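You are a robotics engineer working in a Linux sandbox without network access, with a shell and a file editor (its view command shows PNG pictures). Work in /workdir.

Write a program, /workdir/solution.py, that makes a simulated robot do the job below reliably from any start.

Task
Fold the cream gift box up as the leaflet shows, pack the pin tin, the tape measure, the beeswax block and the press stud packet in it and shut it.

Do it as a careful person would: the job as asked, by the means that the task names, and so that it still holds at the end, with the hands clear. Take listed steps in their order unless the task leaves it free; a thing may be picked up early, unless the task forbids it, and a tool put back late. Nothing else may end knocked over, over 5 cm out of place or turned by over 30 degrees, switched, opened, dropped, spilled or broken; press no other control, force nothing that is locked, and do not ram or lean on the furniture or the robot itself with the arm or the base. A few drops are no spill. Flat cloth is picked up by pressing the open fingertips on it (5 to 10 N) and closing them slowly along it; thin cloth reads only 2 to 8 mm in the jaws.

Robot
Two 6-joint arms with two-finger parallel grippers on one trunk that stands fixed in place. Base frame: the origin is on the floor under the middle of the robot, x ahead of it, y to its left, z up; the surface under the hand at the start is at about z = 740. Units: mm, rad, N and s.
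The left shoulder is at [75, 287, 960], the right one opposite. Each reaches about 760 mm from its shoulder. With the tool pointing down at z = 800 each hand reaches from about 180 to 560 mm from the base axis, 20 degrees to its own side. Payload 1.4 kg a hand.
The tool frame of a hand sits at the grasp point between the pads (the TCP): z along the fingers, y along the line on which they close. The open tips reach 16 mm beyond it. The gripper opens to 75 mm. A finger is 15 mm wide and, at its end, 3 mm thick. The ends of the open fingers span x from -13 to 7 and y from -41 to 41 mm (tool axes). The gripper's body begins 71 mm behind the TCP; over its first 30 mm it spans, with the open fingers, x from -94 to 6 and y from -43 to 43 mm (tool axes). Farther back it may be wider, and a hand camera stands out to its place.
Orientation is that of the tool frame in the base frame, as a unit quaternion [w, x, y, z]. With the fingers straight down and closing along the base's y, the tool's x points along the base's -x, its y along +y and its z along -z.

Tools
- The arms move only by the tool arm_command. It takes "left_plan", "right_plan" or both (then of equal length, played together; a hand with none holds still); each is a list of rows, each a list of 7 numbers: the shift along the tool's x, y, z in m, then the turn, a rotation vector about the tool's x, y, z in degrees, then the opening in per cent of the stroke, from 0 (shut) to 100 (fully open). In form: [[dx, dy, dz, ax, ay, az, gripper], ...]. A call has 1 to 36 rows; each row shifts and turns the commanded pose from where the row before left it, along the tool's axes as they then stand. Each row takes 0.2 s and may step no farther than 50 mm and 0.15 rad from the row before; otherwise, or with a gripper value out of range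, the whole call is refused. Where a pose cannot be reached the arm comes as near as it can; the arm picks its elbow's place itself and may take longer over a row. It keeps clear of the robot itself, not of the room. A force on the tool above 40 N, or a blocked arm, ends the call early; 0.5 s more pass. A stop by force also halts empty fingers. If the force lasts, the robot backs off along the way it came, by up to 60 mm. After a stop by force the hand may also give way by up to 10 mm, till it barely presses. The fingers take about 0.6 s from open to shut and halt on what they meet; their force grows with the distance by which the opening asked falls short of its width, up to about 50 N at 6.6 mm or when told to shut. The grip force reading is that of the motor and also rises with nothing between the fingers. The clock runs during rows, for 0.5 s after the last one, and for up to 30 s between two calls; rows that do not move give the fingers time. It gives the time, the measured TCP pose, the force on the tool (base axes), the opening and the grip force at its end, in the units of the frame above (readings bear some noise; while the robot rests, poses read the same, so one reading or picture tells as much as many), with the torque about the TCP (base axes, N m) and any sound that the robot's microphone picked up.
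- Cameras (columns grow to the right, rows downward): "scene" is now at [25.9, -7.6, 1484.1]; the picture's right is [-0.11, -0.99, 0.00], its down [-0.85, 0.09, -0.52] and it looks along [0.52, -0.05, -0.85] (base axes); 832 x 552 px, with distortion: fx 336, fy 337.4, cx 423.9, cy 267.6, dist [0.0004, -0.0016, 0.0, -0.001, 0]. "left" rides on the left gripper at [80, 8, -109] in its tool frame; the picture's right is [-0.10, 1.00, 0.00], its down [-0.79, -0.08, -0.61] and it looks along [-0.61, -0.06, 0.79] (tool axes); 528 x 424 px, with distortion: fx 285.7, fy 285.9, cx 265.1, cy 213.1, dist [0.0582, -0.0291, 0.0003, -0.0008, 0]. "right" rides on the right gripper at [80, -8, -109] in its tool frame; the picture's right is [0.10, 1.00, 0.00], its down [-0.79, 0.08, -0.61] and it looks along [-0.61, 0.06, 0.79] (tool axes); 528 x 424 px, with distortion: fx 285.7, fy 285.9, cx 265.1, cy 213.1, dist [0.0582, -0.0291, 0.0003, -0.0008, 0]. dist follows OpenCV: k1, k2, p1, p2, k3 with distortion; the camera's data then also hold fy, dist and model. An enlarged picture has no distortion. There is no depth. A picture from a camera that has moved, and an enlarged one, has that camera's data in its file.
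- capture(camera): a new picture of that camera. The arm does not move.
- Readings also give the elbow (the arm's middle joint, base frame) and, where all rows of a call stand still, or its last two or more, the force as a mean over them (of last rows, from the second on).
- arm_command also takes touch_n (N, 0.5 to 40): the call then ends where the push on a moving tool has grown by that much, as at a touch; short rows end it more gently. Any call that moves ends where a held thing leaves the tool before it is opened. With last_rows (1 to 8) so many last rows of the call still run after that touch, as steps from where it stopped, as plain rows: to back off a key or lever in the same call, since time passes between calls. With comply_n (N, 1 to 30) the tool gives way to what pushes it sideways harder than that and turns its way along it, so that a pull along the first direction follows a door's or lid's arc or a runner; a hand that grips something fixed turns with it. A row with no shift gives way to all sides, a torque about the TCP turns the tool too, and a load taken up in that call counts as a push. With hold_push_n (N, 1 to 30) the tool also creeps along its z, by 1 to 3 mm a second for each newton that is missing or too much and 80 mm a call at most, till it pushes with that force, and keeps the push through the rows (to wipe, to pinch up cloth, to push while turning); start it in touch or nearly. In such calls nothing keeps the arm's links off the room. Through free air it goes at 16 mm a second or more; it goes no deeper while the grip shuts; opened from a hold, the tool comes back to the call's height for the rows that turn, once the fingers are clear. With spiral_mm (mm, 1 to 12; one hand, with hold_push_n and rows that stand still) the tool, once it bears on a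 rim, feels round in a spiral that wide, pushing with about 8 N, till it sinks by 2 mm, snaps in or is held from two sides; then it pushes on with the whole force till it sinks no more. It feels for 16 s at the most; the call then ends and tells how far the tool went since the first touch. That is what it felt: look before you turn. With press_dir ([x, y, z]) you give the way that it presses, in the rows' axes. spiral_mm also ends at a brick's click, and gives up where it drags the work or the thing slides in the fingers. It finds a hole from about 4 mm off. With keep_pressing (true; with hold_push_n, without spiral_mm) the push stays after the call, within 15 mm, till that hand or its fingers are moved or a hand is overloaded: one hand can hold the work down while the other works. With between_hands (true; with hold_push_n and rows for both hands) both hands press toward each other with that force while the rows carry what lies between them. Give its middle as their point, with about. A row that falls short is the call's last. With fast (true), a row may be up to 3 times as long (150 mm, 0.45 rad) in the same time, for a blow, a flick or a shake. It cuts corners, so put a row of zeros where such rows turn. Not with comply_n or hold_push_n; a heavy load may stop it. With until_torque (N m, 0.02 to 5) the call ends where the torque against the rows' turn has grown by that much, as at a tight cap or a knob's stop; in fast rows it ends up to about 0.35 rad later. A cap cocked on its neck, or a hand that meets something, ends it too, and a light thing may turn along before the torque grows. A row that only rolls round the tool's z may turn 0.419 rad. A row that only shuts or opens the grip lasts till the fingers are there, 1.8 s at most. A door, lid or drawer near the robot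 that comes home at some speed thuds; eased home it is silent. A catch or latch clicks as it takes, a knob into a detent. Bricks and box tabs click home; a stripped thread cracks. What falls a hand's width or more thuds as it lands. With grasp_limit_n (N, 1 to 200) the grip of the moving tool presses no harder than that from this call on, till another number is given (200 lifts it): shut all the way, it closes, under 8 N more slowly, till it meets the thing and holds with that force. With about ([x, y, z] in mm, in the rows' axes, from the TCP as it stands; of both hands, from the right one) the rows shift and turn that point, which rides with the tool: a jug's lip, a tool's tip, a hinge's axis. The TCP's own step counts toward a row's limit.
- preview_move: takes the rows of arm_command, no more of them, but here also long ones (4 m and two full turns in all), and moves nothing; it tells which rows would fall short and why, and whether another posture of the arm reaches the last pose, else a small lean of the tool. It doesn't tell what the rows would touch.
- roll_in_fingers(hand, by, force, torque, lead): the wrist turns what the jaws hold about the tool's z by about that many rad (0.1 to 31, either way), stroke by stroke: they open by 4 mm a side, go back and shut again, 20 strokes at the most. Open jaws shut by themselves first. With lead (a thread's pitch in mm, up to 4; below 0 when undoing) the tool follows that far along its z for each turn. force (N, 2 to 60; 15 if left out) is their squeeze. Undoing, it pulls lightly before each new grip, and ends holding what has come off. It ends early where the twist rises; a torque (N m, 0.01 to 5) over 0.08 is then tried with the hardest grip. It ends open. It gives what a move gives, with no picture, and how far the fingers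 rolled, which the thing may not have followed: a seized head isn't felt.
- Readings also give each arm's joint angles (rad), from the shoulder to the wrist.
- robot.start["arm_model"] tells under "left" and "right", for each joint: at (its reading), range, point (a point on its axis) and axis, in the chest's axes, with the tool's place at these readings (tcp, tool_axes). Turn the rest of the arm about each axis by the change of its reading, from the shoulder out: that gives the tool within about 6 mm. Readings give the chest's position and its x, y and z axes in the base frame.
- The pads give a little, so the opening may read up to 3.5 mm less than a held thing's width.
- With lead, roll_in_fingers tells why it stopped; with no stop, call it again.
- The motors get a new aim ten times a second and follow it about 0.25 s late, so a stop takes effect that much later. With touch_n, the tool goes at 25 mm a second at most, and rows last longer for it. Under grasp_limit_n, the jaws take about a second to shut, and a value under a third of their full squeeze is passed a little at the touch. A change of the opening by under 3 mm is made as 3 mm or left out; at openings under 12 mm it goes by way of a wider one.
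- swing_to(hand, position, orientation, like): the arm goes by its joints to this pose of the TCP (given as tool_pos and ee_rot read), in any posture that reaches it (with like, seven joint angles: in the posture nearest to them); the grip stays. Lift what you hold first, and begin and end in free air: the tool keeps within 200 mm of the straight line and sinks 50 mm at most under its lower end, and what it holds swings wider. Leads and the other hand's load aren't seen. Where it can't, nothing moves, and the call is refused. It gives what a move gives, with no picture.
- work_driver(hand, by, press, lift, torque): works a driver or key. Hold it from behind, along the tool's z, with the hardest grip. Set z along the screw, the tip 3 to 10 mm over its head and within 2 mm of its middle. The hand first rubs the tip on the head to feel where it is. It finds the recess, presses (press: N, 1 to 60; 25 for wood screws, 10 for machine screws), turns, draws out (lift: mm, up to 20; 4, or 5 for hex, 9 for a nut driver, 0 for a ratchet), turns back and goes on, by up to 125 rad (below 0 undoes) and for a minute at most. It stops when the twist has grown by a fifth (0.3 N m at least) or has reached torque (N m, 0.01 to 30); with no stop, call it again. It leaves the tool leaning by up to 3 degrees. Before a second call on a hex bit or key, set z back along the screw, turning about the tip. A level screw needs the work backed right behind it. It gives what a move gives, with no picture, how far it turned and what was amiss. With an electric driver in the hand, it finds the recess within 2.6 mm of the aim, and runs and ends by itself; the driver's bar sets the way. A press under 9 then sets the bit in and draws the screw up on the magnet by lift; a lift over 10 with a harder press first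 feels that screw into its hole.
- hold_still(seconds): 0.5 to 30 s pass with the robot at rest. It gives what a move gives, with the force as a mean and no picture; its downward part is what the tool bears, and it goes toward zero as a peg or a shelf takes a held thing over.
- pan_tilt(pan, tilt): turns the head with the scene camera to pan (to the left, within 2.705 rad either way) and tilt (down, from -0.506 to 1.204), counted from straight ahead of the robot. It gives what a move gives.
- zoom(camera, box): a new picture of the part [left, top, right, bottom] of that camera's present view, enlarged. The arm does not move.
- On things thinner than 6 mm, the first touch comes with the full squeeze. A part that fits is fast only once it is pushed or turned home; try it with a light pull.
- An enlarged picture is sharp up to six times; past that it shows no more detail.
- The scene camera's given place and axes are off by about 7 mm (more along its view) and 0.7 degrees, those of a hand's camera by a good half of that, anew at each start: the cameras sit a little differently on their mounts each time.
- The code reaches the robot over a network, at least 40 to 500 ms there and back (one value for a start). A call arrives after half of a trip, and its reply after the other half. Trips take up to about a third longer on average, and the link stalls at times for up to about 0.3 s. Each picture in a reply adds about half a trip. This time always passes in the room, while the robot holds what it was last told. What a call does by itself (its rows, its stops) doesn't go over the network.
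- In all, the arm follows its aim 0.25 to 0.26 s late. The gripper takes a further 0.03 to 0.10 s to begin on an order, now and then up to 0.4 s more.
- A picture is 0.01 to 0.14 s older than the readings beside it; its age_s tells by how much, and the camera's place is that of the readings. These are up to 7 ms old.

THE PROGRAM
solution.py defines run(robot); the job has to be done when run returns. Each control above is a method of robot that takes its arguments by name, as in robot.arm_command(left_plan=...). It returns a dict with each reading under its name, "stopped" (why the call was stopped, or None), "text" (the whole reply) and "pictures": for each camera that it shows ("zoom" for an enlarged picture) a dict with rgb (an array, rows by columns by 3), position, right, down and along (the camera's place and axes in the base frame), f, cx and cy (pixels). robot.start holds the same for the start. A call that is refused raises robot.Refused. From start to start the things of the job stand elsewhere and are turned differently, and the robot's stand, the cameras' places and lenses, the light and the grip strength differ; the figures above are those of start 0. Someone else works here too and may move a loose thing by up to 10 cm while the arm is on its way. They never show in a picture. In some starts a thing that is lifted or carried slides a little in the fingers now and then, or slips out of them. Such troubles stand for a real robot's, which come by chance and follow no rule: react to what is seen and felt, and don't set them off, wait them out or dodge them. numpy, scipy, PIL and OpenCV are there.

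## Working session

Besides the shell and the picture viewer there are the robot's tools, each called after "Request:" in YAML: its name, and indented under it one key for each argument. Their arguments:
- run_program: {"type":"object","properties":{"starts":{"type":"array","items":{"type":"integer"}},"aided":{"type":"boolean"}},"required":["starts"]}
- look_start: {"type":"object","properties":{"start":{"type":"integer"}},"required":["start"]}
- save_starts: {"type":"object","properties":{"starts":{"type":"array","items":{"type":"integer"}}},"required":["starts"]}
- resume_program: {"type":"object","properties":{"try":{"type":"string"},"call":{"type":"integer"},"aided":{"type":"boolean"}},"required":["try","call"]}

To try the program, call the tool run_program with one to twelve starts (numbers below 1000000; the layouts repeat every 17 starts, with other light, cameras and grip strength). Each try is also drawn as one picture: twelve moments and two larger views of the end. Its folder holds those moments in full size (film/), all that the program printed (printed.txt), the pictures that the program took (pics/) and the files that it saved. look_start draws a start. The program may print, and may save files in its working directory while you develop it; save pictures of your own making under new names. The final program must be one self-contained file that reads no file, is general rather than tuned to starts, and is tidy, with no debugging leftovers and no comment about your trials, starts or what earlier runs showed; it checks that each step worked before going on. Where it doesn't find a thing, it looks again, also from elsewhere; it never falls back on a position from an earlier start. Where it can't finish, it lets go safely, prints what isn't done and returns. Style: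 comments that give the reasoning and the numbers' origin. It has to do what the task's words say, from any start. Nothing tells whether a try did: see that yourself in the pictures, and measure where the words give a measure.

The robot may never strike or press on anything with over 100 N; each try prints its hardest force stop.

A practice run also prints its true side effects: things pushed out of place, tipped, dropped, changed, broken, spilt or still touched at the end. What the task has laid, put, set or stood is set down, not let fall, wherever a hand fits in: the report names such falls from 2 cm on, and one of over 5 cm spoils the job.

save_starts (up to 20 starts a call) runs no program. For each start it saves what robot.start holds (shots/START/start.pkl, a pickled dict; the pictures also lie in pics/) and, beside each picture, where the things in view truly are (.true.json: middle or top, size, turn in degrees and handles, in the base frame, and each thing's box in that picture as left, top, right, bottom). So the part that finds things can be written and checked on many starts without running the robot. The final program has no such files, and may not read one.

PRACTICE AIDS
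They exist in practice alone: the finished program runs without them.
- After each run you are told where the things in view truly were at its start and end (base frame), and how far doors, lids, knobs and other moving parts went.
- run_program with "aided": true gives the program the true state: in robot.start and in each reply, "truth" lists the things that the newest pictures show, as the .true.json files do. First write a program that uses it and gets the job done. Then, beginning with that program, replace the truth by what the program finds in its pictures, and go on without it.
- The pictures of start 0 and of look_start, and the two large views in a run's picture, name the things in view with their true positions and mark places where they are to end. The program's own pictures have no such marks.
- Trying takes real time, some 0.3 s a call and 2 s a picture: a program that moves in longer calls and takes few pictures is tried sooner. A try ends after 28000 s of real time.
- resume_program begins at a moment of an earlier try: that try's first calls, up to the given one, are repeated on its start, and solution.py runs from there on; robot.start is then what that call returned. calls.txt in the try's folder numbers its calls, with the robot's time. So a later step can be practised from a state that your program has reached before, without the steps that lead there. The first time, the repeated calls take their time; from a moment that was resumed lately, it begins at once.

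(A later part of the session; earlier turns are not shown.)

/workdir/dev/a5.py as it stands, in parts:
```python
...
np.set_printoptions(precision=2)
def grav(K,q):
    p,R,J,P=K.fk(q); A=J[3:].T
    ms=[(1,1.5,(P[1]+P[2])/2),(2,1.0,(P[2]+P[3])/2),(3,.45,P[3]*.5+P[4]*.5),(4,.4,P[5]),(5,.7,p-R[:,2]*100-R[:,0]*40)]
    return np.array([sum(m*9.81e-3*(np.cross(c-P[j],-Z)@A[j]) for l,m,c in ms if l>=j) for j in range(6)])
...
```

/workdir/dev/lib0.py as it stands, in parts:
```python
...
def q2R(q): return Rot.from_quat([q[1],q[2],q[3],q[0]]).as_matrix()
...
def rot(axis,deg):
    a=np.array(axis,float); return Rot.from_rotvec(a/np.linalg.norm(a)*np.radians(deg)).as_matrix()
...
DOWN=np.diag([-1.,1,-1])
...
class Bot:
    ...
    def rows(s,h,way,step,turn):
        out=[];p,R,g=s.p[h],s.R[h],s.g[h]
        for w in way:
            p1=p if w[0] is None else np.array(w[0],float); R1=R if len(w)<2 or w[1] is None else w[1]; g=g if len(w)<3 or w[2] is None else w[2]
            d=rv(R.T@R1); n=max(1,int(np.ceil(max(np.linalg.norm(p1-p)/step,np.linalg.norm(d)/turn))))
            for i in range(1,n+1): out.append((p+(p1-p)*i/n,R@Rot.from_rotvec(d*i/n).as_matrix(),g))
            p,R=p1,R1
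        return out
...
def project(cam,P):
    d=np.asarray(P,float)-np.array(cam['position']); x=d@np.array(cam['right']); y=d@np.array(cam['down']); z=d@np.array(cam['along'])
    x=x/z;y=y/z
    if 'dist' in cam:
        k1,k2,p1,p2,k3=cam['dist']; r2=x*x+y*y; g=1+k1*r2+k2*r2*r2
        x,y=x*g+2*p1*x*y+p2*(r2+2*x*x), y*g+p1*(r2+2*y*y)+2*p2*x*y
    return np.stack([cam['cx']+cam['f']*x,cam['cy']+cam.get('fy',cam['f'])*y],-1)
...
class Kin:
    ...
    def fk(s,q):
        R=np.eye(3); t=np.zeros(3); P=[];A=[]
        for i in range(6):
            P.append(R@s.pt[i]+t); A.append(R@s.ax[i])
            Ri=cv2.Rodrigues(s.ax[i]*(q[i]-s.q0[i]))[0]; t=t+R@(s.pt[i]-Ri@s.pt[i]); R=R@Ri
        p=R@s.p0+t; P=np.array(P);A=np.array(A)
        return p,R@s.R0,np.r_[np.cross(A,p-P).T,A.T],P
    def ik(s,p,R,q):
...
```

```bash
cd /workdir
cat > dev/a6.py <<'EOF'
exec(open('/workdir/dev/lib0.py').read())
np.set_printoptions(precision=2)
from scipy.optimize import least_squares
def apex(gray,c):
    x0,y0=int(c[0])-30,int(c[1])-30; g=gray[y0:y0+75,x0:x0+61]
    dark=np.percentile(g[55:],10); 
    m=(g<dark*1.5+12).astype(np.uint8); n,lab=cv2.connectedComponents(m); l=np.bincount(lab[-3:][m[-3:]>0]).argmax(); ys,xs=np.nonzero(lab==l)
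    top=ys.min(); x=xs[ys<top+4].mean()
    if top<4: return None
    col=g[top-4:top+6,int(round(x))-1:int(round(x))+2].mean(1); hi,lo=col[0],col[-2:].mean()
    if hi<lo*1.6: return None
    y=top-4-.5+np.clip((col-lo)/(hi-lo),0,1).sum()
    return np.array([x0+x,y0+y])
out={'left':[],'right':[]}
for s in range(17):
    st=pickle.load(open(f'/workdir/shots/{s}/start.pkl','rb'))
    for h in out:
        cam=st['pictures'][h]; p=np.array(st[h+'_tool_pos']); R=q2R(st[h+'_ee_rot']); g=cam['rgb'].astype(np.float32).max(2)
        a=[apex(g,project(cam,p+R@[6,y,16])) for y in(-39,39)]
        if a[0] is None or a[1] is None: continue
        f=lambda x:np.r_[project(cam,p+R@(x+[0,-39,0]))-a[0],project(cam,p+R@(x+[0,39,0]))-a[1]]
        r=least_squares(f,[6,0,16.]); out[h].append(r.x)
        if s<4: print(s,h,R.T@(cam['position']-p),cam['f'],r.x,r.fun)
for h in out: print(h,len(out[h]),np.mean(out[h],0),np.std(out[h],0))
# stiffness
for run in ('007_start1','007_start18'):
  D=pickle.load(open(f'/workdir/runs/{run}/log.pkl','rb'))
  for h in ('right','left'):
    K=Kin(D['start'],h); rows=[]
    for d in D['log']:
        if d['h']!=h or d['tag']!='still': continue
        L=d['L']; q=np.array(L[h+'_joint angles'])[K.k]; p,R,J,_=K.fk(q); qc,_=K.ik(d['p'],d['R'],q); J=J.copy(); J[:3]/=1000
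        rows.append((J,q-qc,np.array(L[h+'_contact_force']),np.array(L[h+'_moment'])))
    A=np.vstack([np.linalg.pinv(J[:3].T)*e for J,e,F,M in rows]); y=np.concatenate([r[2] for r in rows]); k=np.linalg.lstsq(A,y,rcond=None)[0]
    print(h,k,(A@k-y).std(),y.std())
    A=np.vstack([np.linalg.inv(J.T)[:3]*e for J,e,F,M in rows]); k=np.linalg.lstsq(A,y,rcond=None)[0]; print('   full',k,(A@k-y).std())
EOF
python3 dev/a6.py
```

```text
0 left [  80.33    8.16 -109.42] 285.7 [ 5.74 -3.65 12.71] [-0.   -0.01  0.    0.01]
0 right [  79.97   -7.36 -110.38] 285.7 [ 9.82 -0.53 12.59] [ 0.01 -0.12 -0.01  0.12]
1 left [  79.67    7.64 -109.83] 285.7 [4.52 1.45 8.75] [-0.01 -0.11  0.01  0.1 ]
1 right [  79.86   -8.41 -110.9 ] 285.7 [ 0.37 -4.96 17.75] [-0.03  0.3   0.03 -0.31]
2 left [  80.08    8.47 -109.69] 285.7 [11.04 -2.08 12.68] [ 0.02  0.2  -0.02 -0.19]
2 right [  79.76   -7.51 -110.78] 285.7 [7.82 3.89 4.9 ] [-0.02  0.24  0.02 -0.25]
3 right [  79.99   -8.1  -110.69] 285.7 [ 6.09 -5.09 15.04] [ 0.02 -0.19 -0.02  0.2 ]
left 13 [ 6.17  0.01 14.43] [2.86 2.83 4.44]
right 17 [ 7.08 -0.35 12.89] [4.78 2.77 5.94]
right [ 13.64  38.07 254.74  52.94 -10.93  22.22] 1.845812380185509 4.096741833554276
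   full [34.33 54.34 29.07 12.82 26.11 -2.55] 1.2245036505581743
left [ 41.83  32.59 196.7   34.9   -2.02  90.25] 1.9451053719396716 4.64388755354577
   full [44.08 43.24 27.09  9.28  2.45 13.97] 1.2516829139057577
right [  5.06  25.8  254.41  -6.89   4.82 -46.78] 1.377147796096295 4.148739666010213
   full [31.56 52.34 35.86 15.21  6.45  1.94] 0.9015971653380335
left [ 76.28  32.64 277.25  71.51  17.74 537.64] 2.1505048832008433 4.624104374886154
   full [ 58.69  44.48  44.75 -11.71   1.38   9.18] 1.6596963436708092
```

```bash
cd /workdir; cat > dev/a7.py <<'EOF'
exec(open('/workdir/dev/lib0.py').read())
np.set_printoptions(precision=2)
src=open('/workdir/dev/a5.py').read(); exec(src[src.index('def grav'):src.index('for run')])
for run in ('007_start1','007_start18'):
  D=pickle.load(open(f'/workdir/runs/{run}/log.pkl','rb'))
  for h in ('right','left'):
    K=Kin(D['start'],h); rows=[]; qp=None; dq=0
    for d in D['log']:
        if d['h']!=h: continue
        L=d['L']; q=np.array(L[h+'_joint angles'])[K.k]; qc,_=K.ik(d['p'],d['R'],q)
        if d['tag']!='still': dq=q-qp if qp is not None else 0*q
        qp=q; rows.append((q-qc,dq,grav(K,q),q,d['tag']))
    E,DQ,G,Q=[np.array([r[i] for r in rows]) for i in range(4)]; T=np.array([r[4] for r in rows])
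    for j in (1,2,3):
        m=np.abs(DQ[:,j])>0.006; s=-np.sign(DQ[:,j]); g=np.abs(G[:,j]); g0=g-g[m].mean()
        A=np.c_[s,s*g0,np.ones(len(s)),g0,s*(T=='still')][m]; c=np.linalg.lstsq(A,E[m,j]*1000,rcond=None)[0]
        print(run[4:],h[0],j,'g %.2f+-%.2f'%(g[m].mean(),g[m].std()),c,'res %.1f'%(A@c-E[m,j]*1000).std(),m.sum())
K=Kin(pickle.load(open('/workdir/shots/7/start.pkl','rb')),'right')
R=rot(Z,9)@rot(rot(Z,45)@-Y,35)@rot(Z,90)@DOWN
for p,e,a,F in (([320.5,-232.3,748.1],[-22.8,-4.6,-1.1],[-.4,2.3,-.3],[-21.7,-5.7,29.6]),([310.6,-233.9,748.1],[-13.3,-3.4,-1.6],[-.2,.9,-.5],[-15.5,-2.5,16.2]),([295.8,-236.2,745.1],[.8,-1.2,1.3],[-.4,-.3,-.4],[-3.4,-.9,10.4])):
    qc,_=K.ik(np.array(p),R,K.q0); q,_=K.ik(np.array(p)+e,Rot.from_rotvec(np.radians(a)).as_matrix()@R,qc); J=K.fk(q)[2]
    print((q-qc)*1000,J[:3].T@F/1000,J[:3].T@F/1000/(q-qc))
EOF
python3 dev/a7.py
```

```text
start1 r 1 g 9.71+-0.91 [26.08  2.01  3.88  0.68 -2.46] res 3.6 44
start1 r 2 g 4.95+-0.20 [16.72 14.48  0.26 -3.91 -4.87] res 6.1 59
start1 r 3 g 0.29+-0.13 [17.85  0.68  0.86 -6.92 -6.53] res 10.0 59
start1 l 1 g 10.94+-0.98 [27.44  3.19  2.85 -0.42 -2.46] res 4.6 49
start1 l 2 g 5.37+-0.17 [19.54  5.79  2.32  1.48 -2.74] res 6.2 63
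start1 l 3 g 0.55+-0.13 [21.17 21.57 -1.66 11.87 -9.25] res 11.7 60
start18 r 1 g 9.74+-0.97 [24.55  2.56  2.26 -0.09 -3.22] res 3.2 38
start18 r 2 g 4.96+-0.21 [16.3  13.15  3.43 -2.97 -4.51] res 6.2 55
start18 r 3 g 0.28+-0.12 [18.64  7.95  1.32  5.47 -8.17] res 7.6 56
start18 l 1 g 10.92+-0.98 [26.75  1.65  3.48  0.29 -3.8 ] res 4.0 50
start18 l 2 g 5.39+-0.17 [17.58 -8.61  1.29 -8.38 -3.65] res 5.7 60
start18 l 3 g 0.56+-0.13 [ 21.48  14.97  -1.91   8.29 -10.07] res 9.6 58
[ -3.52 -48.48  56.77  31.95   1.59   1.26] [ 0.01 -1.89  5.77  2.2  -0.58  0.42] [  -4.24   38.95  101.56   68.73 -364.75  333.87]
[ -3.38 -18.72  41.91  -9.03   3.35   4.73] [ 0.38 -0.27  4.84  1.86 -0.55  0.35] [-112.14   14.61  115.58 -205.58 -164.16   74.73]
[ 2.21 -9.4   2.31  0.84 10.97  5.27] [-0.   -1.58  0.05 -0.32 -0.22 -0.05] [  -0.    167.55   22.24 -385.58  -20.02   -9.44]
```

```bash
cd /workdir
cat > dev/p1_base.py <<'EOF'
from collections import namedtuple

import cv2
import numpy as np
from scipy.spatial.transform import Rotation

X, Y, Z = np.eye(3)
SIDES = ("left", "right")
DOWN = np.diag([-1.0, 1.0, -1.0])       # fingers straight down, camera toward the robot
TIP = np.array([0.0, 0.0, 16.0])        # middle of the fingers' ends in the tool frame
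TABLE_Z = 740.0


class Trouble(Exception):
    """A step did not work and could not be put right."""


def unit(v):
    return np.asarray(v, float) / np.linalg.norm(v)


def turn(vector):
    """Rotation matrix of a rotation vector in rad."""
    return cv2.Rodrigues(np.asarray(vector, float))[0]


def rot(axis, degrees):
    return turn(unit(axis) * np.radians(degrees))


def rotvec(matrix):
    return Rotation.from_matrix(matrix).as_rotvec()


def from_quat(q):
    return Rotation.from_quat([q[1], q[2], q[3], q[0]]).as_matrix()


def heading(degrees):
    return np.array([np.cos(np.radians(degrees)), np.sin(np.radians(degrees)), 0.0])


def tool(yaw, lean=0.0, toward=None):
    """Fingers down with their slanted side facing `yaw`, then leant so that the tips lead to `toward`."""
    return rot(np.cross(heading(yaw if toward is None else toward), Z), lean) @ rot(Z, yaw) @ DOWN


# ---------------------------------------------------------------- arms

# A way point: where the fingertips truly go, the opening in mm and the force that they exert there.
Way = namedtuple("Way", "p R grip push", defaults=(None, None, None))

JOINTS = [0, 1, 3, 4, 5, 6]             # the third of the seven listed joints is fixed
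# Dry friction keeps each joint this far (rad) behind its command, and the gears have this much play.
DEAD_BAND = np.array([0.006, 0.024, 0.016, 0.015, 0.014, 0.012])
BACKLASH = np.array([0.003, 0.001, 0.0008, 0.001, 0.0025, 0.001])
STIFFNESS = np.array([80.0, 80.0, 80.0, 40.0, 10.0, 10.0])      # N m / rad


class Arm:
    """Kinematics of one arm, and the command that its joints hold."""

    def __init__(self, start, side):
        model = start["arm_model"][side]
        chest = np.array(start["chest position"])
        self.side = side
        self.q0 = np.array(model["at"])[JOINTS]
        self.limits = np.array(model["range"])[JOINTS]
        self.points = np.array(model["point"])[JOINTS] + chest
        self.axes = np.array([unit(a) for a in np.array(model["axis"])[JOINTS]])
        self.R0 = Rotation.from_matrix(np.array(model["tool_axes"]).T).as_matrix()
        self.tip0 = np.array(model["tcp"]) + chest + self.R0 @ TIP
        self.offset = np.zeros(6)       # true joint angles less the read ones, found from pictures
        self.lead = np.array([-DEAD_BAND, DEAD_BAND])   # command less reading, going down and going up
        self.grip = start[side + "_width"]
        self.read(start)
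        self.reset()

    def read(self, reply):
        q = np.array(reply[self.side + "_joint angles"])[JOINTS]
        # The tool's place is given more finely than the angles, so it refines them.
        p, R, J, _ = self.fk(q)
        miss = np.array(reply[self.side + "_tool_pos"]) + R @ TIP - p
        self.q = q + J[:3].T @ np.linalg.solve(J[:3] @ J[:3].T + 1e4 * np.eye(3), miss)
        self.width = reply[self.side + "_width"]
        self.force = np.array(reply[self.side + "_contact_force"])

    def reset(self):
        """Take the measured pose as the commanded one, as the robot does after a stop."""
        self.command = self.q.copy()
        self.aim = self.q.copy()        # the reading that is wanted, plus what the push adds
        self.drag = np.zeros(6)         # -1 .. 1: the way in which each joint last went
        self.way = Way(*self.pose(), self.grip, np.zeros(3))

    def fk(self, q):
        """Fingertips' place, tool axes, Jacobian and joint places."""
        R, t, points, axes = np.eye(3), np.zeros(3), [], []
        for point, axis, angle in zip(self.points, self.axes, q - self.q0):
            points.append(R @ point + t)
            axes.append(R @ axis)
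            step = turn(axis * angle)
            t = t + R @ (point - step @ point)
            R = R @ step
        p, points, axes = R @ self.tip0 + t, np.array(points), np.array(axes)
        return p, R @ self.R0, np.vstack([np.cross(axes, p - points).T, axes.T]), points

    def ik(self, p, R, q):
        """Joint angles for a pose, from q on, or None."""
        weight = np.array([1, 1, 1, 200, 200, 200.0])
        for _ in range(40):
            p1, R1, J, _ = self.fk(q)
            miss = np.r_[p - p1, cv2.Rodrigues(R @ R1.T)[0].ravel()] * weight
            if np.abs(miss).max() < 0.02:
                return q
            J = J * weight[:, None]
            step = np.linalg.solve(J.T @ J + 25 * np.eye(6), J.T @ miss)
            q = q + step * min(1.0, 0.4 / np.abs(step).max())
        return None

    def true_q(self, offset=None):
        return self.q + (self.offset if offset is None else offset) - BACKLASH * self.drag

    def pose(self):
        """Where the fingertips truly are."""
        return self.fk(self.true_q())[:2]

    def steps(self, ways, speed, spin):
        """The way points cut into rows of at most `speed` mm and `spin` rad."""
        rows, a = [], self.way
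        for way in ways:
            b = Way(*(old if new is None else new for old, new in zip(a, way)))
            d = rotvec(a.R.T @ b.R)
            n = int(np.ceil(max(np.linalg.norm(b.p - a.p) / speed, np.linalg.norm(d) / spin,
                                np.linalg.norm(b.push - a.push) / 5.0, 1.0)))
            rows += [Way(a.p + (b.p - a.p) * k, a.R @ turn(d * k), b.grip, a.push + (b.push - a.push) * k)
                     for k in np.arange(1, n + 1) / n]
            a = b
        return rows

    def commands(self, rows):
        """For each row (command, aim, drag): the command leads the wanted angles by the dead band."""
        out, aim, drag, q = [], self.aim, self.drag, self.aim + self.offset
        for way in rows:
            q = self.ik(way.p, way.R, q)
            if q is None:
                raise Trouble(f"the {self.side} hand cannot reach {np.round(way.p)}")
            new = q - self.offset + self.fk(q)[2][:3].T @ way.push / 1000 / STIFFNESS
            drag = np.clip(drag + (new - aim) / 0.002, -1, 1)
            aim = new
            lead = np.abs(drag) * np.where(drag > 0, self.lead[1], self.lead[0])
            command = aim + lead + BACKLASH * drag
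            if np.any(command < self.limits[:, 0]) or np.any(command > self.limits[:, 1]):
                raise Trouble(f"the {self.side} arm would pass a joint's end at {np.round(way.p)}")
            out.append((command, aim, drag))
        return out

    def row(self, q_from, q_to, grip):
        (p0, R0), (p1, R1) = self.fk(q_from)[:2], self.fk(q_to)[:2]
        shift = R0.T @ (p1 - R1 @ TIP - p0 + R0 @ TIP) / 1000
        opening = np.clip(grip / 0.75, 0, 100)
        return [float(x) for x in (*shift, *np.degrees(rotvec(R0.T @ R1)), opening)]


def row_share(row):
    """A row's size as a share of the largest allowed one (50 mm, 0.15 rad, less a margin)."""
    return max(np.linalg.norm(row[:3]) / 0.048, np.linalg.norm(row[3:6]) / 8.3)


class Rig:
    """Moves both hands along way points."""

    def __init__(self, robot):
        self.robot = robot
        self.arms = {side: Arm(robot.start, side) for side in SIDES}
        self.reply = robot.start

    def note(self, reply):
        self.reply = reply
        for arm in self.arms.values():
            arm.read(reply)
        return reply

    def move(self, speed=30.0, spin=0.12, rest=1, **ways):
        tracks = {side: self.arms[side].steps(w, speed, spin) for side, w in ways.items()}
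        count = max(map(len, tracks.values())) + rest
        tracks = {side: t + t[-1:] * (count - len(t)) for side, t in tracks.items()}
        plans = {side: self.arms[side].commands(t) for side, t in tracks.items()}
        rows = {side: [] for side in tracks}
        last = {side: self.arms[side].command for side in tracks}
        for i in range(count):
            # Where joints turn round, the command jumps across their dead bands: split such rows.
            parts = int(max(row_share(self.arms[s].row(last[s], plans[s][i][0], 0)) for s in tracks)) + 1
            for side in tracks:
                qs = np.linspace(last[side], plans[side][i][0], parts + 1)
                rows[side] += [self.arms[side].row(a, b, tracks[side][i].grip) for a, b in zip(qs, qs[1:])]
                last[side] = qs[-1]
        for side in tracks:
            arm = self.arms[side]
            arm.command, arm.aim, arm.drag = plans[side][-1]
            arm.way, arm.grip = tracks[side][-1], tracks[side][-1].grip
        for i in range(0, len(rows[side]), 36):
            reply = self.note(self.robot.arm_command(**{s + "_plan": r[i:i + 36] for s, r in rows.items()}))
            if reply["stopped"] or "out of reach" in reply["text"]:
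                for side in tracks:
                    self.arms[side].reset()
                raise Trouble(reply["stopped"] or [k for k in reply["text"].split("\n") if "out of reach" in k][0])

    def settle(self, *sides, within=1.0, tries=3):
        """In free air: learn the dead bands from what is left over, till the tips are where they should be."""
        for _ in range(tries):
            late = [s for s in sides
                    if np.linalg.norm(self.arms[s].pose()[0] - self.arms[s].way.p) > within]
            if not late:
                return
            for arm in (self.arms[s] for s in late):
                left_over = arm.aim - (arm.q - BACKLASH * arm.drag)
                for j in np.flatnonzero(np.abs(left_over) > 0.001):
                    if abs(arm.drag[j]) == 1:
                        k = int(arm.drag[j] > 0)
                        arm.lead[k, j] += 0.8 * left_over[j]
                    if left_over[j] * arm.drag[j] > 0 or abs(left_over[j]) > 0.003:
                        arm.drag[j] = np.sign(left_over[j])
                arm.lead = np.clip(arm.lead, [-2 * DEAD_BAND, 0.3 * DEAD_BAND], [-0.3 * DEAD_BAND, 2 * DEAD_BAND])
            self.move(rest=1, **{s: [Way(None)] for s in late})

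EOF
cat > dev/p2_model.py <<'EOF'

# ---------------------------------------------------------------- the box

def mirrored(half):
    return half + [(-u, v) for u, v in half[::-1]]


def blank_panels():
    """name: (parent, a point on the crease, the way the panel extends from it, outline), measured on the flat blank.

    u runs across the box, away from the robot; v runs from the lid to the front wall.
    """
    panels = {
        "base": (None, None, None, mirrored([(96, 79.6), (96, -79.6)])),
        "front": ("base", (0, 79.6), (0, 1), mirrored([(96, 134.6), (96, 79.6)])),
        "rim": ("front", (0, 134.6), (0, 1), mirrored([(93, 139.4), (93, 134.6)])),
        "inner": ("rim", (0, 139.4), (0, 1), mirrored([(35.5, 192.5), (37, 194.3), (68.5, 194.3), (70, 192.5),
                                                       (90.5, 192.5), (93, 139.4)])),
        "back": ("base", (0, -79.6), (0, -1), mirrored([(96, -79.6), (96, -134.6)])),
        "lid": ("back", (0, -134.6), (0, -1), mirrored([(92.4, -134.6), (92.4, -286)])),
        "flap": ("lid", (0, -286), (0, -1), mirrored([(88, -286), (76, -333.5)])),
    }
    ear = [(97.5, 77.3), (97.5, 136.3), (139.5, 136.3), (149.5, 116.5), (149.5, 77.3)]
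    wing = [(92.4, -138.5), (102, -140.5), (111, -146), (121, -157), (130, -171), (140, -191), (140, -263),
            (92.4, -281)]
    for name, s in (("far", 1), ("near", -1)):
        panels[name] = ("base", (96 * s, 0), (s, 0), [(u * s, v) for u, v in
                                                     ((96, 77.3), (151, 77.3), (151, -77.3), (96, -77.3))])
        for end, t in (("front", 1), ("back", -1)):
            panels[f"{name} {end} ear"] = (name, (0, 77.3 * t), (0, t), [(u * s, v * t) for u, v in ear])
        panels[name + " wing"] = ("lid", (92.4 * s, 0), (s, 0), [(u * s, v) for u, v in wing])
    return panels


PANELS = blank_panels()
CREASES = [name for name in PANELS if name != "base"]
CARD = 1.6      # thickness, mm


def edge_samples(step=4.0):
    """Points along all panels' edges on the flat blank: place, direction, outward normal, panel's index."""
    out = []
    for index, (_, _, _, outline) in enumerate(PANELS.values()):
        corners = np.c_[np.array(outline, float), np.zeros(len(outline))]
        sense = np.sign(np.cross(corners, np.roll(corners, -1, 0))[:, 2].sum())
        for a, b in zip(corners, np.roll(corners, -1, 0)):
            length, along = np.linalg.norm(b - a), unit(b - a)
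            out += [(a + along * s, along, np.cross(along, Z) * sense, index)
                    for s in np.arange(3.0, length - 2.9, step)]
    return [np.array(column) for column in zip(*out)]


EDGE_POINT, EDGE_ALONG, EDGE_OUT, EDGE_PANEL = edge_samples()


def panel_frames(place, angles):
    """Rotation and shift that carry each panel from the flat blank into the room."""
    frames = {"base": (turn(Z * place[2]), np.array([place[0], place[1], TABLE_Z + CARD / 2]))}
    for name, angle in zip(CREASES, angles):
        parent, point, way, _ = PANELS[name]
        (R, t), point = frames[parent], np.array([*point, 0.0])
        step = turn(np.array([way[1], -way[0], 0.0]) * angle)
        frames[name] = (R @ step, t + R @ (point - step @ point))
    return frames


# ---------------------------------------------------------------- pictures

class View:
    """A picture with its lens, and the place and axes (columns: right, down, along) given for its camera."""

    def __init__(self, picture, camera):
        self.camera, self.rgb = camera, picture["rgb"]
        self.f = np.array([picture["f"], picture.get("fy", picture["f"])])
        self.centre = np.array([picture["cx"], picture["cy"]])
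        self.dist = np.array(picture.get("dist", np.zeros(5)))
        self.p = np.array(picture["position"], float)
        self.R = Rotation.from_matrix(np.c_[picture["right"], picture["down"], picture["along"]]).as_matrix()

    def pixels(self, points):
        """Pixels of points given in the camera's axes."""
        x, y = np.moveaxis(points[..., :2] / np.maximum(points[..., 2:], 1.0), -1, 0)
        k1, k2, p1, p2, _ = self.dist
        r2 = np.minimum(x * x + y * y, 2.0)     # the lens model holds only inside the picture
        g = 1 + k1 * r2 + k2 * r2 * r2
        return self.centre + self.f * np.stack([x * g + 2 * p1 * x * y + p2 * (r2 + 2 * x * x),
                                                y * g + 2 * p2 * x * y + p1 * (r2 + 2 * y * y)], -1)

    def inside(self, px, margin=3):
        size = np.array(self.rgb.shape[1::-1])
        return np.all((px > margin) & (px < size - 1 - margin), -1)


def sample(image, px):
    px = px.astype(np.float32)
    return cv2.remap(image, px[..., 0], px[..., 1], cv2.INTER_LINEAR, borderMode=cv2.BORDER_REPLICATE)


# The estimate's parts: joint offsets and camera mounts (shift, turn), the box's x, y and turn, its creases,
# and what a single picture's camera pose is off by beyond that.
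OFFSET = {"left": slice(0, 6), "right": slice(6, 12)}
MOUNT = {"left": slice(12, 18), "right": slice(18, 24), "scene": slice(24, 30)}
PLACE, FOLDS, JITTER = slice(30, 33), slice(33, 33 + len(CREASES)), slice(33 + len(CREASES), 39 + len(CREASES))
APEX = np.array([[6.3, -39.0, 15.0], [6.3, 39.0, 15.0]])    # the open fingers' ends as the hand camera sees them


class Estimate:
    """An iterated Kalman filter over the robot's errors and the box's state, fed with edges in pictures."""

    def __init__(self, rig):
        self.rig = rig
        self.x, spread = np.zeros(JITTER.stop), np.full(JITTER.stop, 1e-4)
        for side in SIDES:
            spread[OFFSET[side]] = [0.02, 0.03, 0.03, 0.05, 0.04, 0.05]
            spread[MOUNT[side]] = [4, 4, 4, 0.006, 0.006, 0.006]
        spread[MOUNT["scene"]] = [6, 6, 9, 0.011, 0.011, 0.011]
        self.P = np.diag(spread ** 2)

    def forget(self, part, spread, value=None):
        self.P[part, :] = self.P[:, part] = 0
        index = np.arange(len(self.x))[part]
        self.P[index, index] = np.square(spread)
        if value is not None:
            self.x[part] = value

    def camera_pose(self, view, x=None):
        x = self.x if x is None else x
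        p, R, mount = view.p, view.R, x[MOUNT[view.camera]]
        p, R = p + R @ mount[:3], R @ turn(mount[3:])
        if view.camera in SIDES:
            arm = self.rig.arms[view.camera]
            (p0, R0), (p1, R1) = arm.fk(arm.q)[:2], arm.fk(arm.true_q(x[OFFSET[view.camera]]))[:2]
            step = turn(x[JITTER][3:]) @ R1 @ R0.T
            p, R = p1 + x[JITTER][:3] + step @ (p - p0), step @ R
        return p, R

    def edge_points(self, x, chosen, lift):
        frames = panel_frames(x[PLACE], x[FOLDS])
        R, t = (np.array([f[k] for f in frames.values()])[EDGE_PANEL[chosen]] for k in (0, 1))
        return np.einsum("nij,nj->ni", R, EDGE_POINT[chosen] + lift) + t

    def update(self, residual, parts, x, noise, robust=True):
        """Gauss-Newton on the prior and robustly weighted residuals; gives the new state and its covariance."""
        index = np.concatenate([np.arange(len(x))[part] for part in parts])
        information = np.linalg.inv(self.P)
        for _ in range(2):
            e = residual(x)
            J = np.zeros((len(e), len(x)))
            for i in index:
                nudged = x.copy()
                nudged[i] += 1e-4
                J[:, i] = (residual(nudged) - e) / 1e-4
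            step = np.zeros(len(x))
            for _ in range(4):
                w = 1 / (1 + robust * ((e + J @ step) / noise) ** 2) ** 2 / noise ** 2
                H = J.T @ (w[:, None] * J) + information
                step = -np.linalg.solve(H, J.T @ (w * e) + information @ (x - self.x))
            x = x + step
        return x, np.linalg.inv(H)

    def accept(self, x, P):
        self.x, self.P = x, (P + P.T) / 2
        for side, arm in self.rig.arms.items():
            # The arm stays where it is, so its way point moves with the new offsets.
            q = arm.ik(arm.way.p, arm.way.R, arm.aim + arm.offset)
            p, R = arm.fk(q - arm.offset + x[OFFSET[side]])[:2]
            arm.offset, arm.way = x[OFFSET[side]].copy(), arm.way._replace(p=p, R=R)

    def see_fingertips(self, view):
        """The open fingers' ends in a hand's picture tell where its camera sits."""
        arm = self.rig.arms[view.camera]
        p, R = arm.fk(arm.q)[:2]
        points = (p + (APEX - TIP) @ R.T - view.p) @ view.R

        def predict(x):
            mount = x[MOUNT[view.camera]]
            return view.pixels((points - mount[:3]) @ turn(mount[3:]))

        found = [finger_apex(view.rgb.max(2).astype(np.float32), px) for px in predict(self.x)]
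        if any(px is None for px in found):
            return False
        self.accept(*self.update(lambda x: (predict(x) - found).ravel(), [MOUNT[view.camera]], self.x, 1.0, False))
        return True

    def see_outline(self, view, reach=24):
        """Fit the card's outline against the blue table; gives the number of edge points that agree."""
        self.forget(JITTER, [0.8] * 3 + [0.003] * 3, 0.0)
        rgb = cv2.GaussianBlur(view.rgb.astype(np.float32), (0, 0), 0.7)
        light = rgb.sum(2) + 20
        warm, red = (rgb[..., 0] - rgb[..., 2]) / light, rgb[..., 0].copy()
        parts = [MOUNT[view.camera], PLACE, FOLDS]
        if view.camera in SIDES:
            parts += [OFFSET[view.camera], JITTER]
        x = self.x
        for span in [s for s in (48, 24, 12, 6, 4) if s <= reach]:
            chosen, lift, px, normal = self.silhouette(view, x)
            t = np.arange(-span - 3, span + 3.1, 0.5)
            line = px[:, None] + normal[:, None] * t[:, None]
            w, l, r = (sample(image, line) for image in (warm, light, red))
            # Card inside, table outside; a much darker outside is a finger.
            step = (r[:, 5:-7] - r[:, 7:-5]) * ((w[:, :-12] > 0.02) & (w[:, 12:] < -0.04)
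                                                & (l[:, 12:] > 0.3 * l[:, :-12]))
            k, i = step[:, 1:-1].argmax(1) + 1, np.arange(len(px))
            bend = np.minimum(-1e-3, step[i, k - 1] - 2 * step[i, k] + step[i, k + 1])
            target = px + normal * (t[6:-6][k] + 0.25 * (step[i, k - 1] - step[i, k + 1]) / bend)[:, None]
            good = step[i, k] > 8
            if good.sum() < 20:
                return 0
            chosen, lift, target, normal = chosen[good], lift[good], target[good], normal[good]

            def residual(x):
                p, R = self.camera_pose(view, x)
                return ((view.pixels((self.edge_points(x, chosen, lift) - p) @ R) - target) * normal).sum(1)

            x, P = self.update(residual, parts, x, span / 4)
        self.accept(x, P)
        self.fitted = target, residual(x)
        return int((np.abs(residual(x)) < 1.5).sum())

    def silhouette(self, view, x):
        """The edge samples on the box's outline in a picture: indices, lift to the card's face, pixels, normals."""
        p, R = self.camera_pose(view, x)
        frames = panel_frames(x[PLACE], x[FOLDS])
        every = np.arange(len(EDGE_POINT))
        point = self.edge_points(x, every, 0.0)
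        along, out, up = (self.edge_points(x, every, d) - point for d in (EDGE_ALONG, EDGE_OUT, Z))
        across = np.cross(point - p, along)
        across *= (np.sign((across * out).sum(1)) / np.linalg.norm(across, axis=1))[:, None]
        clear = ~hidden(frames, p, point + 2.5 * across, beyond=True)
        lift = np.sign((across * up).sum(1))[:, None] * Z * CARD / 2
        local = (self.edge_points(x, every, lift) - p) @ R
        px = view.pixels(local)
        tangent = view.pixels(local + along @ R) - px
        normal = np.c_[tangent[:, 1], -tangent[:, 0]] / (np.linalg.norm(tangent, axis=1)[:, None] + 1e-9)
        normal *= np.sign(((view.pixels(local + across @ R) - px) * normal).sum(1))[:, None]
        keep = clear & (local[:, 2] > 30) & view.inside(px)
        return every[keep], lift[keep], px[keep], normal[keep]


def hidden(frames, eye, points, beyond=False):
    """Which sight lines meet a panel before their point (with `beyond`: anywhere)."""
    met = np.zeros(len(points), bool)
    for name, (R, t) in frames.items():
        a, d = (eye - t) @ R, (points - eye) @ R
        share = -a[2] / np.where(np.abs(d[:, 2]) < 1e-6, 1e-6, d[:, 2])
        u, v = (a[:2] + share[:, None] * d[:, :2]).T
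        inside, outline = np.zeros(len(points), bool), PANELS[name][3]
        for (u0, v0), (u1, v1) in zip(outline, outline[1:] + outline[:1]):
            if v0 != v1:
                inside ^= ((v0 > v) != (v1 > v)) & (u < u0 + (v - v0) * (u1 - u0) / (v1 - v0))
        met |= inside & (share > 0) & (beyond | (share < 1 - 1.5 / np.linalg.norm(d, axis=1)))
    return met


def finger_apex(bright, guess):
    """The topmost point of the dark finger near a pixel, or None where the background is dark too."""
    x0, y0 = int(guess[0]) - 30, int(guess[1]) - 30
    patch = bright[y0:y0 + 75, x0:x0 + 61]
    dark = (patch < np.percentile(patch[55:], 10) * 1.5 + 12).astype(np.uint8)
    labels = cv2.connectedComponents(dark)[1]
    if not dark[-3:].any():
        return None
    ys, xs = np.nonzero(labels == np.bincount(labels[-3:][dark[-3:] > 0]).argmax())
    top = ys.min()
    ends = xs[ys < top + 4]
    if not 4 <= top <= 60 or np.ptp(ends) > 12 or not 2 <= ends.mean() <= 58:
        return None
    middle = round(ends.mean())
    column = patch[top - 4:top + 6, middle - 1:middle + 2].mean(1)
    high, low = column[0], column[-2:].mean()
    if high < 1.6 * low:
        return None
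    return np.array([x0 + ends.mean(), y0 + top - 4.5 + np.clip((column - low) / (high - low), 0, 1).sum()])

EOF
cat > dev/dbg.py <<'EOF'

import pickle
np.set_printoptions(precision=1, suppress=True, linewidth=220)
TN={'back wall':'back','front wall':'front','right side':'near','left side':'far','wall top':'rim','inner wall':'inner','right back ear':'near back ear','right front ear':'near front ear','left back ear':'far back ear','left front ear':'far front ear','right lid wing':'near wing','left lid wing':'far wing','lid':'lid','lid flap':'flap'}
def truth_place(r):
    t=[t for t in r.get('truth',[]) if t['name']=='cream gift box']
    return np.array([*t[0]['centre'][:2],np.radians((t[0]['yaw'])%360-180)]) if t else None
def truth_angles(r): return {TN[t['name'][15:]]:t['now'] for t in r.get('truth',[]) if 'now' in t}
def state(r):
    t=[t for t in r.get('truth',[]) if t['name']=='cream gift box']
    return str([(*x['centre'],x['yaw']%360-180,x['tilt']) for x in t])+str({k:int(v) for k,v in truth_angles(r).items() if abs(v)>0.5})
class Lab:
    def __init__(s,robot):
        s.robot=robot; s.rig=Rig(robot); s.est=Estimate(s.rig); s.scene=View(robot.start['pictures']['scene'],'scene'); s.A=s.rig.arms
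        p=truth_place(robot.start)
        if p is not None: s.est.forget(PLACE,[3,3,.02],p)
    @property
    def R(s): return turn(Z*s.est.x[PLACE][2])
    @property
    def c(s): return np.r_[s.est.x[PLACE][:2],TABLE_Z]
    def at(s,p,R=None,g=None,push=None,pt=None):
        R=None if R is None else s.R@R
        p=s.c+s.R@np.array(p,float)
        if pt is not None: p=p-R@(np.array(pt,float)-TIP)
        return Way(p,R,g,None if push is None else s.R@np.array(push,float))
    def say(s,tag,*hs):
        o=f"{tag} "
        for h in hs:
            a=s.A[h]; p,R=a.pose(); o+=f"{h[0]}:{s.R.T@(p-s.c)} e{s.R.T@(p-a.way.p)} F{np.round(s.R.T@a.force).astype(int)} w{a.width:.0f} "
        print(o,state(s.rig.reply))
    def go(s,tag,settle=False,**kw):
        s.rig.move(**kw); hs=[h for h in SIDES if h in kw]
        if settle: s.rig.settle(*hs)
        if tag: s.say(tag,*hs)
    def view(s,cam):
        return View(s.robot.capture(camera=cam)['pictures'][cam],cam)
    def zoom(s,p=(0,0,30),half=170):
        v=s.scene; l=(s.c+s.R@np.array(p,float)-v.p)@v.R; c=v.pixels(l); h=v.f[0]*half/l[2]
        r=s.robot.zoom(camera='scene',box=[int(max(0,c[0]-1.5*h)),int(max(0,c[1]-h)),int(min(831,c[0]+1.5*h)),int(min(551,c[1]+h))])
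        print('   zoom',state(r)); return View(r['pictures']['zoom'],'scene')
    def calibrate(s):
        e=s.est; park={'left':Way(np.array([330,380,960.]),DOWN,75),'right':Way(np.array([300,-480,960.]),tool(-30),75)}
        s.rig.move(left=[park['left']],right=[park['right']],speed=40)
        print('scene',e.see_outline(s.zoom((0,-70,0),220),48))
        for h,sg in (('right',-1),('left',1)):
            for k,(dx,dy,z,dyaw,dl) in enumerate(((0,0,170,0,0),(30,40,110,-55,10),(-20,40,110,55,10),(0,60,90,0,25))):
                P=s.c+[dx,dy*sg+30*sg-30,z]; d=P[:2]-[60,sg*300]; az=np.degrees(np.arctan2(d[1],d[0])); r=np.linalg.norm(d)
                s.rig.move(**{h:[Way(P,tool(az+dyaw,np.clip((r-380)/8,0,25)+dl,az))]},speed=40,rest=2); s.rig.settle(h,within=3)
                v=s.view(h); f=e.see_fingertips(v); n=e.see_outline(v,48)
                print(h,f,n,'%.2f'%np.median(np.abs(e.fitted[1])),e.x[OFFSET[h]]*1000,e.x[MOUNT[h]][:3],e.x[PLACE]*[1,1,57.3])
            s.rig.move(**{h:[park[h]]},speed=40)
    def save(s,name='state.pkl'):
        print('STATE',s.rig.reply['t'])
        pickle.dump((s.est.x,s.est.P,{h:{k:(tuple(v) if k=='way' else v) for k,v in a.__dict__.items()} for h,a in s.A.items()}),open(name,'wb'))
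    def load(s,blob):
        import base64
        s.est.x,s.est.P,A=pickle.loads(base64.b64decode(blob))
        for h,d in A.items(): s.A[h].__dict__.update(d); s.A[h].way=Way(*d['way'])
EOF
cat > dev/e4.py <<'EOF'
def run(robot):
    L=Lab(robot); L.calibrate(); L.save(); at=L.at
    RL=tool(-60,35); RR=tool(90,35,45); O=(0,0,0)
    L.go('above',left=[at([0,60,90],RL,0)],right=[at([-160,-45,90],RR,0)])
    L.go('near',True,left=[at([0,60,12],RL,0)],right=[at([-160,-45,12],RR,0)],speed=15)
    for z in (8,6,4,2,0,-2):
        L.go(f'z{z}',left=[at([0,60,z+1.6])],right=[at([-160,-45,z])],speed=2)
    L.go('z3',left=[at([0,60,4],push=[0,0,-5])],right=[at([-160,-45,3])],speed=2)
    for f in (10,15):
        L.go(f'f{f}',left=[at([0,60,4],push=[0,0,-f])],speed=2); a=L.A['left']; print((a.command-a.q)*1000,a.fk(a.q)[2][:3].T@a.force/1000)
    L.view('right')
    for u in (-155,-152,-149):
        L.go(f'u{u}',right=[at([u,-45,3])],speed=2)
    L.go('push',right=[at([-151,-45,3],push=[6,0,0])],speed=2); L.view('right')
    for a in (5,10,20,35,50,70,90,110):
        t=np.radians(a); f=max(0,6-a/4)
        L.go(f'arc{a}',right=[at([-96-(55-min(a/3,12))*np.cos(t),-45,3+(55-min(a/3,12))*np.sin(t)],push=[f,0,0])],speed=3)
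        if a in (20,110): L.view('right')
    L.go('off',right=[at([-160,-45,70])],speed=10); L.zoom()
    print(state(robot.hold_still(seconds=5))); print(state(robot.hold_still(seconds=20)))
EOF
cat > dev/b.sh <<'EOF'
#!/bin/bash
# b.sh exp [state.pkl]
cd /workdir; (cat dev/p1_base.py dev/p2_model.py dev/dbg.py; [ -n "$2" ] && echo "BLOB='$(base64 -w0 $2)'"; cat dev/$1.py) > solution.py; python3 -c "import ast;ast.parse(open('/workdir/solution.py').read())"
EOF
chmod +x dev/b.sh; dev/b.sh e4
python3 - <<'EOF'
exec(open('/workdir/solution.py').read())
import time
D=pickle.load(open('/workdir/runs/007_start1/log.pkl','rb'))
class R: start=D['start']
L=Lab(R); e=L.est
for d in [d for d in D['log'] if 'pic' in d][::6]:
    L.rig.note(d['L']); h=d['h']; v=View(d['pic'],h); t=time.time()
    print(h,e.see_fingertips(v),e.see_outline(v,48),e.x[OFFSET[h]]*1000,e.x[MOUNT[h]][:3],e.x[PLACE]*[1,1,57.3],round(time.time()-t,2))
EOF
```

```text
right True 107 [  5.9 -14.9  23.3 -38.6  -9.3 -57.3] [ 5.4 -2.5 -5.3] [391.5 -70.6   8.3] 0.18
right True 145 [  5.5 -18.9  31.5 -46.8 -17.4 -65.5] [ 6.3 -2.4 -5.3] [391.9 -71.    8.9] 0.19
right True 105 [  8.4 -21.6  34.2 -45.6 -11.8 -57.5] [ 6.4 -3.  -5.5] [391.7 -71.    8.7] 0.18
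right True 131 [  6.8 -23.8  38.5 -49.4 -15.9 -66. ] [ 6.1 -2.8 -5.8] [391.  -72.    9.2] 0.19
right True 138 [  7.6 -29.9  48.  -54.1 -13.3 -64.7] [ 5.9 -2.4 -5.7] [390.  -72.8   9.3] 0.19
left True 175 [ 24.3  -1.9  13.4 -38.6  38.2 -25.6] [-2.5 -4.9  2.8] [390.9 -73.6   9.2] 0.19
left True 198 [ 27.5   0.8   5.7 -35.7  40.8 -25.5] [-2.2 -5.2  2.8] [392.1 -74.3   8.8] 0.19
left True 215 [ 27.2   0.6   5.4 -35.4  40.5 -24. ] [-2.1 -5.3  2.8] [392.1 -74.3   8.8] 0.19
left True 133 [ 26.8   1.6   2.9 -38.5  39.8 -29.3] [-1.6 -5.   3.1] [393.4 -75.5   8.5] 0.19
left True 125 [ 28.9  -1.1   8.1 -42.5  43.6 -24.1] [-1.  -4.8  2.9] [393.  -75.1   8.6] 0.19
```

Request:
run_program:
  starts: [7]
  aided: true

```text
start 7: the program crashed; ended at 23 s after 14 calls; force stops 0; side effects: none; picture: runs/008_start7/film.png
truly, at the start (base frame, mm): cream gift box middle [467.0, -157.0, 741.0], turned -171.0 degrees; pin tin middle [629.0, 119.0, 749.0], turned 33.0 degrees; cream gift box inside top [467.0, -158.0, 742.0], turned -171.0 degrees; tape measure middle [406.0, 159.0, 750.0], turned 128.0 degrees; beeswax block middle [521.0, 103.0, 749.0], turned 46.0 degrees; press stud packet middle [519.0, 200.0, 749.0], turned 127.0 degrees; cream gift box right front ear middle [329.0, -71.0, 741.0], turned to -0.0 degrees (shut 90.0, open 0.0); cream gift box right side middle [345.0, -176.0, 741.0], turned to 0.0 degrees (shut 90.0, open 0.0); cream gift box front wall middle [450.0, -51.0, 741.0], turned to -0.0 degrees (shut 90.0, open 0.0); cream gift box wall top middle [446.0, -21.0, 741.0], turned to -0.0 degrees (shut 90.0, open 0.0); cream gift box inner wall middle [441.0, 8.0, 741.0], turned to -0.0 degrees (shut 90.0, open 0.0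); cream gift box right back ear middle [362.0, -281.0, 741.0], turned to 0.0 degrees (shut 90.0, open 0.0); cream gift box back wall middle [484.0, -263.0, 741.0], turned to -0.0 degrees (shut 90.0, open 0.0); cream gift box left front ear middle [572.0, -32.0, 741.0], turned to -0.0 degrees (shut 90.0, open 0.0); cream gift box left side middle [589.0, -138.0, 741.0], turned to 0.0 degrees (shut 90.0, open 0.0); cream gift box right lid wing middle [388.0, -387.0, 741.0], turned to 0.0 degrees (shut 90.0, open 0.0)
truly, at the end (base frame, mm): cream gift box middle [467.0, -157.0, 741.0], turned -171.0 degrees; pin tin middle [629.0, 119.0, 749.0], turned 33.0 degrees; cream gift box inside top [467.0, -158.0, 742.0], turned -171.0 degrees; tape measure middle [406.0, 159.0, 750.0], turned 128.0 degrees; beeswax block middle [521.0, 103.0, 749.0], turned 46.0 degrees; press stud packet middle [519.0, 200.0, 749.0], turned 127.0 degrees; cream gift box right lid wing middle [388.0, -387.0, 741.0], turned to 0.0 degrees (shut 90.0, open 0.0); cream gift box right back ear middle [362.0, -281.0, 741.0], turned to 0.0 degrees (shut 90.0, open 0.0); cream gift box lid flap middle [515.0, -463.0, 741.0], turned to -0.0 degrees (shut 90.0, open 0.0); cream gift box lid middle [500.0, -365.0, 741.0], turned to 0.0 degrees (shut 90.0, open 0.0); cream gift box back wall middle [484.0, -263.0, 741.0], turned to -0.0 degrees (shut 90.0, open 0.0); cream gift box right side middle [345.0, -176.0, 741.0], turned to 0.0 degrees (shut 90.0, open 0.0); cream gift box left lid wing middle [613.0, -351.0, 741.0], turned to 0.0 degrees (shut 90.0, open 0.0)
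truly, parts that move: cream gift box right front ear turns from 90 (shut) to 0 (open) degrees: -0 at the start, -0 to -0 on the way, -0 at the end; cream gift box right side turns from 90 (shut) to 0 (open) degrees: 0 at the start, 0 to 0 on the way, 0 at the end; cream gift box front wall turns from 90 (shut) to 0 (open) degrees: -0 at the start, -0 to -0 on the way, -0 at the end; cream gift box wall top turns from 90 (shut) to 0 (open) degrees: -0 at the start, -0 to -0 on the way, -0 at the end; cream gift box inner wall turns from 90 (shut) to 0 (open) degrees: -0 at the start, -0 to -0 on the way, -0 at the end; cream gift box right back ear turns from 90 (shut) to 0 (open) degrees: 0 at the start, 0 to 0 on the way, 0 at the end; cream gift box back wall turns from 90 (shut) to 0 (open) degrees: -0 at the start, -0 to -0 on the way, -0 at the end; cream gift box left front ear turns from 90 (shut) to 0 (open) degrees: -0 at the start, -0 to -0 on the way, -0 at the end
   zoom [(467.0, -157.0, 741.0, 9.0, 0)]{}
scene 381
right False 156 0.15 [ -5.2  -4.7   8.3 -72.8 -15.   85.9] [ 0.7 -4.  -0.6] [ 469.7 -155.8    8.9]
right True 139 0.10 [ -5.7 -20.3  29.3 -71.5 -10.5  85.7] [0.6 3.6 8.1] [ 475.2 -154.     9.1]
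right False 188 0.15 [ -3.6 -24.3  32.3 -74.7 -10.5  86.6] [0.8 3.9 8.9] [ 476.6 -153.7    9.2]
right True 134 0.11 [ -1.9 -24.2  29.7 -72.9  -9.5  88.5] [0.7 3.6 9.2] [ 477.1 -153.3    9.1]
Traceback (most recent call last):
  File "solution.py", line 559, in run
    L=Lab(robot); L.calibrate(); L.save(); at=L.at
                  ~~~~~~~~~~~^^
  File "solution.py", line 547, in calibrate
    s.rig.move(**{h:[Way(P,tool(az+dyaw,np.clip((r-380)/8,0,25)+dl,az))]},speed=40,rest=2); s.rig.settle(h,within=3)
    ~~~~~~~~~~^^^^^^^^^^^^^^^^^^^^^^^^^^^^^^^^^^^^^^^^^^^^^^^^^^^^^^^^^^^^^^^^^^^^^^^^^^^^
  File "solution.py", line 187, in move
    plans = {side: self.arms[side].commands(t) for side, t in tracks.items()}
                   ~~~~~~~~~~~~~~~~~~~~~~~~^^^
  File "solution.py", line 146, in commands
    raise Trouble(f"the {self.side} hand cannot reach {np.round(way.p)}")
<run_path>.Trouble: the left hand cannot reach [456. -77. 917.]
```

```bash
cd /workdir; d=$(ls -d runs/* | tail -1); head -c 3500 $d/printed.txt
```

```text
   zoom [(467.0, -157.0, 741.0, 9.0, 0)]{}
scene 381
right False 156 0.15 [ -5.2  -4.7   8.3 -72.8 -15.   85.9] [ 0.7 -4.  -0.6] [ 469.7 -155.8    8.9]
right True 139 0.10 [ -5.7 -20.3  29.3 -71.5 -10.5  85.7] [0.6 3.6 8.1] [ 475.2 -154.     9.1]
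right False 188 0.15 [ -3.6 -24.3  32.3 -74.7 -10.5  86.6] [0.8 3.9 8.9] [ 476.6 -153.7    9.2]
right True 134 0.11 [ -1.9 -24.2  29.7 -72.9  -9.5  88.5] [0.7 3.6 9.2] [ 477.1 -153.3    9.1]
Traceback (most recent call last):
  File "solution.py", line 559, in run
    L=Lab(robot); L.calibrate(); L.save(); at=L.at
                  ~~~~~~~~~~~^^
  File "solution.py", line 547, in calibrate
    s.rig.move(**{h:[Way(P,tool(az+dyaw,np.clip((r-380)/8,0,25)+dl,az))]},speed=40,rest=2); s.rig.settle(h,within=3)
    ~~~~~~~~~~^^^^^^^^^^^^^^^^^^^^^^^^^^^^^^^^^^^^^^^^^^^^^^^^^^^^^^^^^^^^^^^^^^^^^^^^^^^^
  File "solution.py", line 187, in move
    plans = {side: self.arms[side].commands(t) for side, t in tracks.items()}
                   ~~~~~~~~~~~~~~~~~~~~~~~~^^^
  File "solution.py", line 146, in commands
    raise Trouble(f"the {self.side} hand cannot reach {np.round(way.p)}")
<run_path>.Trouble: the left hand cannot reach [456. -77. 917.]
```

```bash
cd /workdir; sed -i 's/((0,0,170,0,0),/((0,0,130,0,0),/; s|np.clip((r-380)/8,0,25)+dl|np.clip((r-380)/6,0,30)+dl|' dev/dbg.py; dev/b.sh e4
cat > dev/dry.py <<'EOF'
# dry run: ideal arms, no pictures; catches unreachable way points
import sys,pickle,json
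src=open('/workdir/solution.py').read(); G={'__name__':'x'}; exec(src,G); np=G['np']
s=int(sys.argv[1]); st=pickle.load(open(f'/workdir/shots/{s}/start.pkl','rb')); st['truth']=json.load(open(f'/workdir/shots/{s}/pics/000_scene.true.json'))['things']
class Robot:
    start=st; rows=0; calls=0
    def arm_command(s,**k): s.rows+=len(next(iter(k.values()))); s.calls+=1; return st
    def capture(s,camera): return st
    def zoom(s,**k): return dict(st,pictures={'zoom':st['pictures']['scene']})
    def hold_still(s,**k): return st
def note(s,r):
    for a in s.arms.values(): a.q=a.aim+G['BACKLASH']*a.drag; a.width=a.grip
    return r
G['Rig'].note=note; E=G['Estimate']; E.see_outline=lambda s,*a,**k:100; E.see_fingertips=lambda s,v:True; E.fitted=(0,[0]); G['print']=lambda *a,**k:None
G['Lab'].save=lambda *a:None
r=Robot(); G['run'](r); print('dry ok',r.calls,r.rows)
EOF
python3 dev/dry.py 7 2>&1 | tail -3
```

```text
  File "<string>", line 187, in move
  File "<string>", line 146, in commands
x.Trouble: the left hand cannot reach [ 467. -157.  870.]
```

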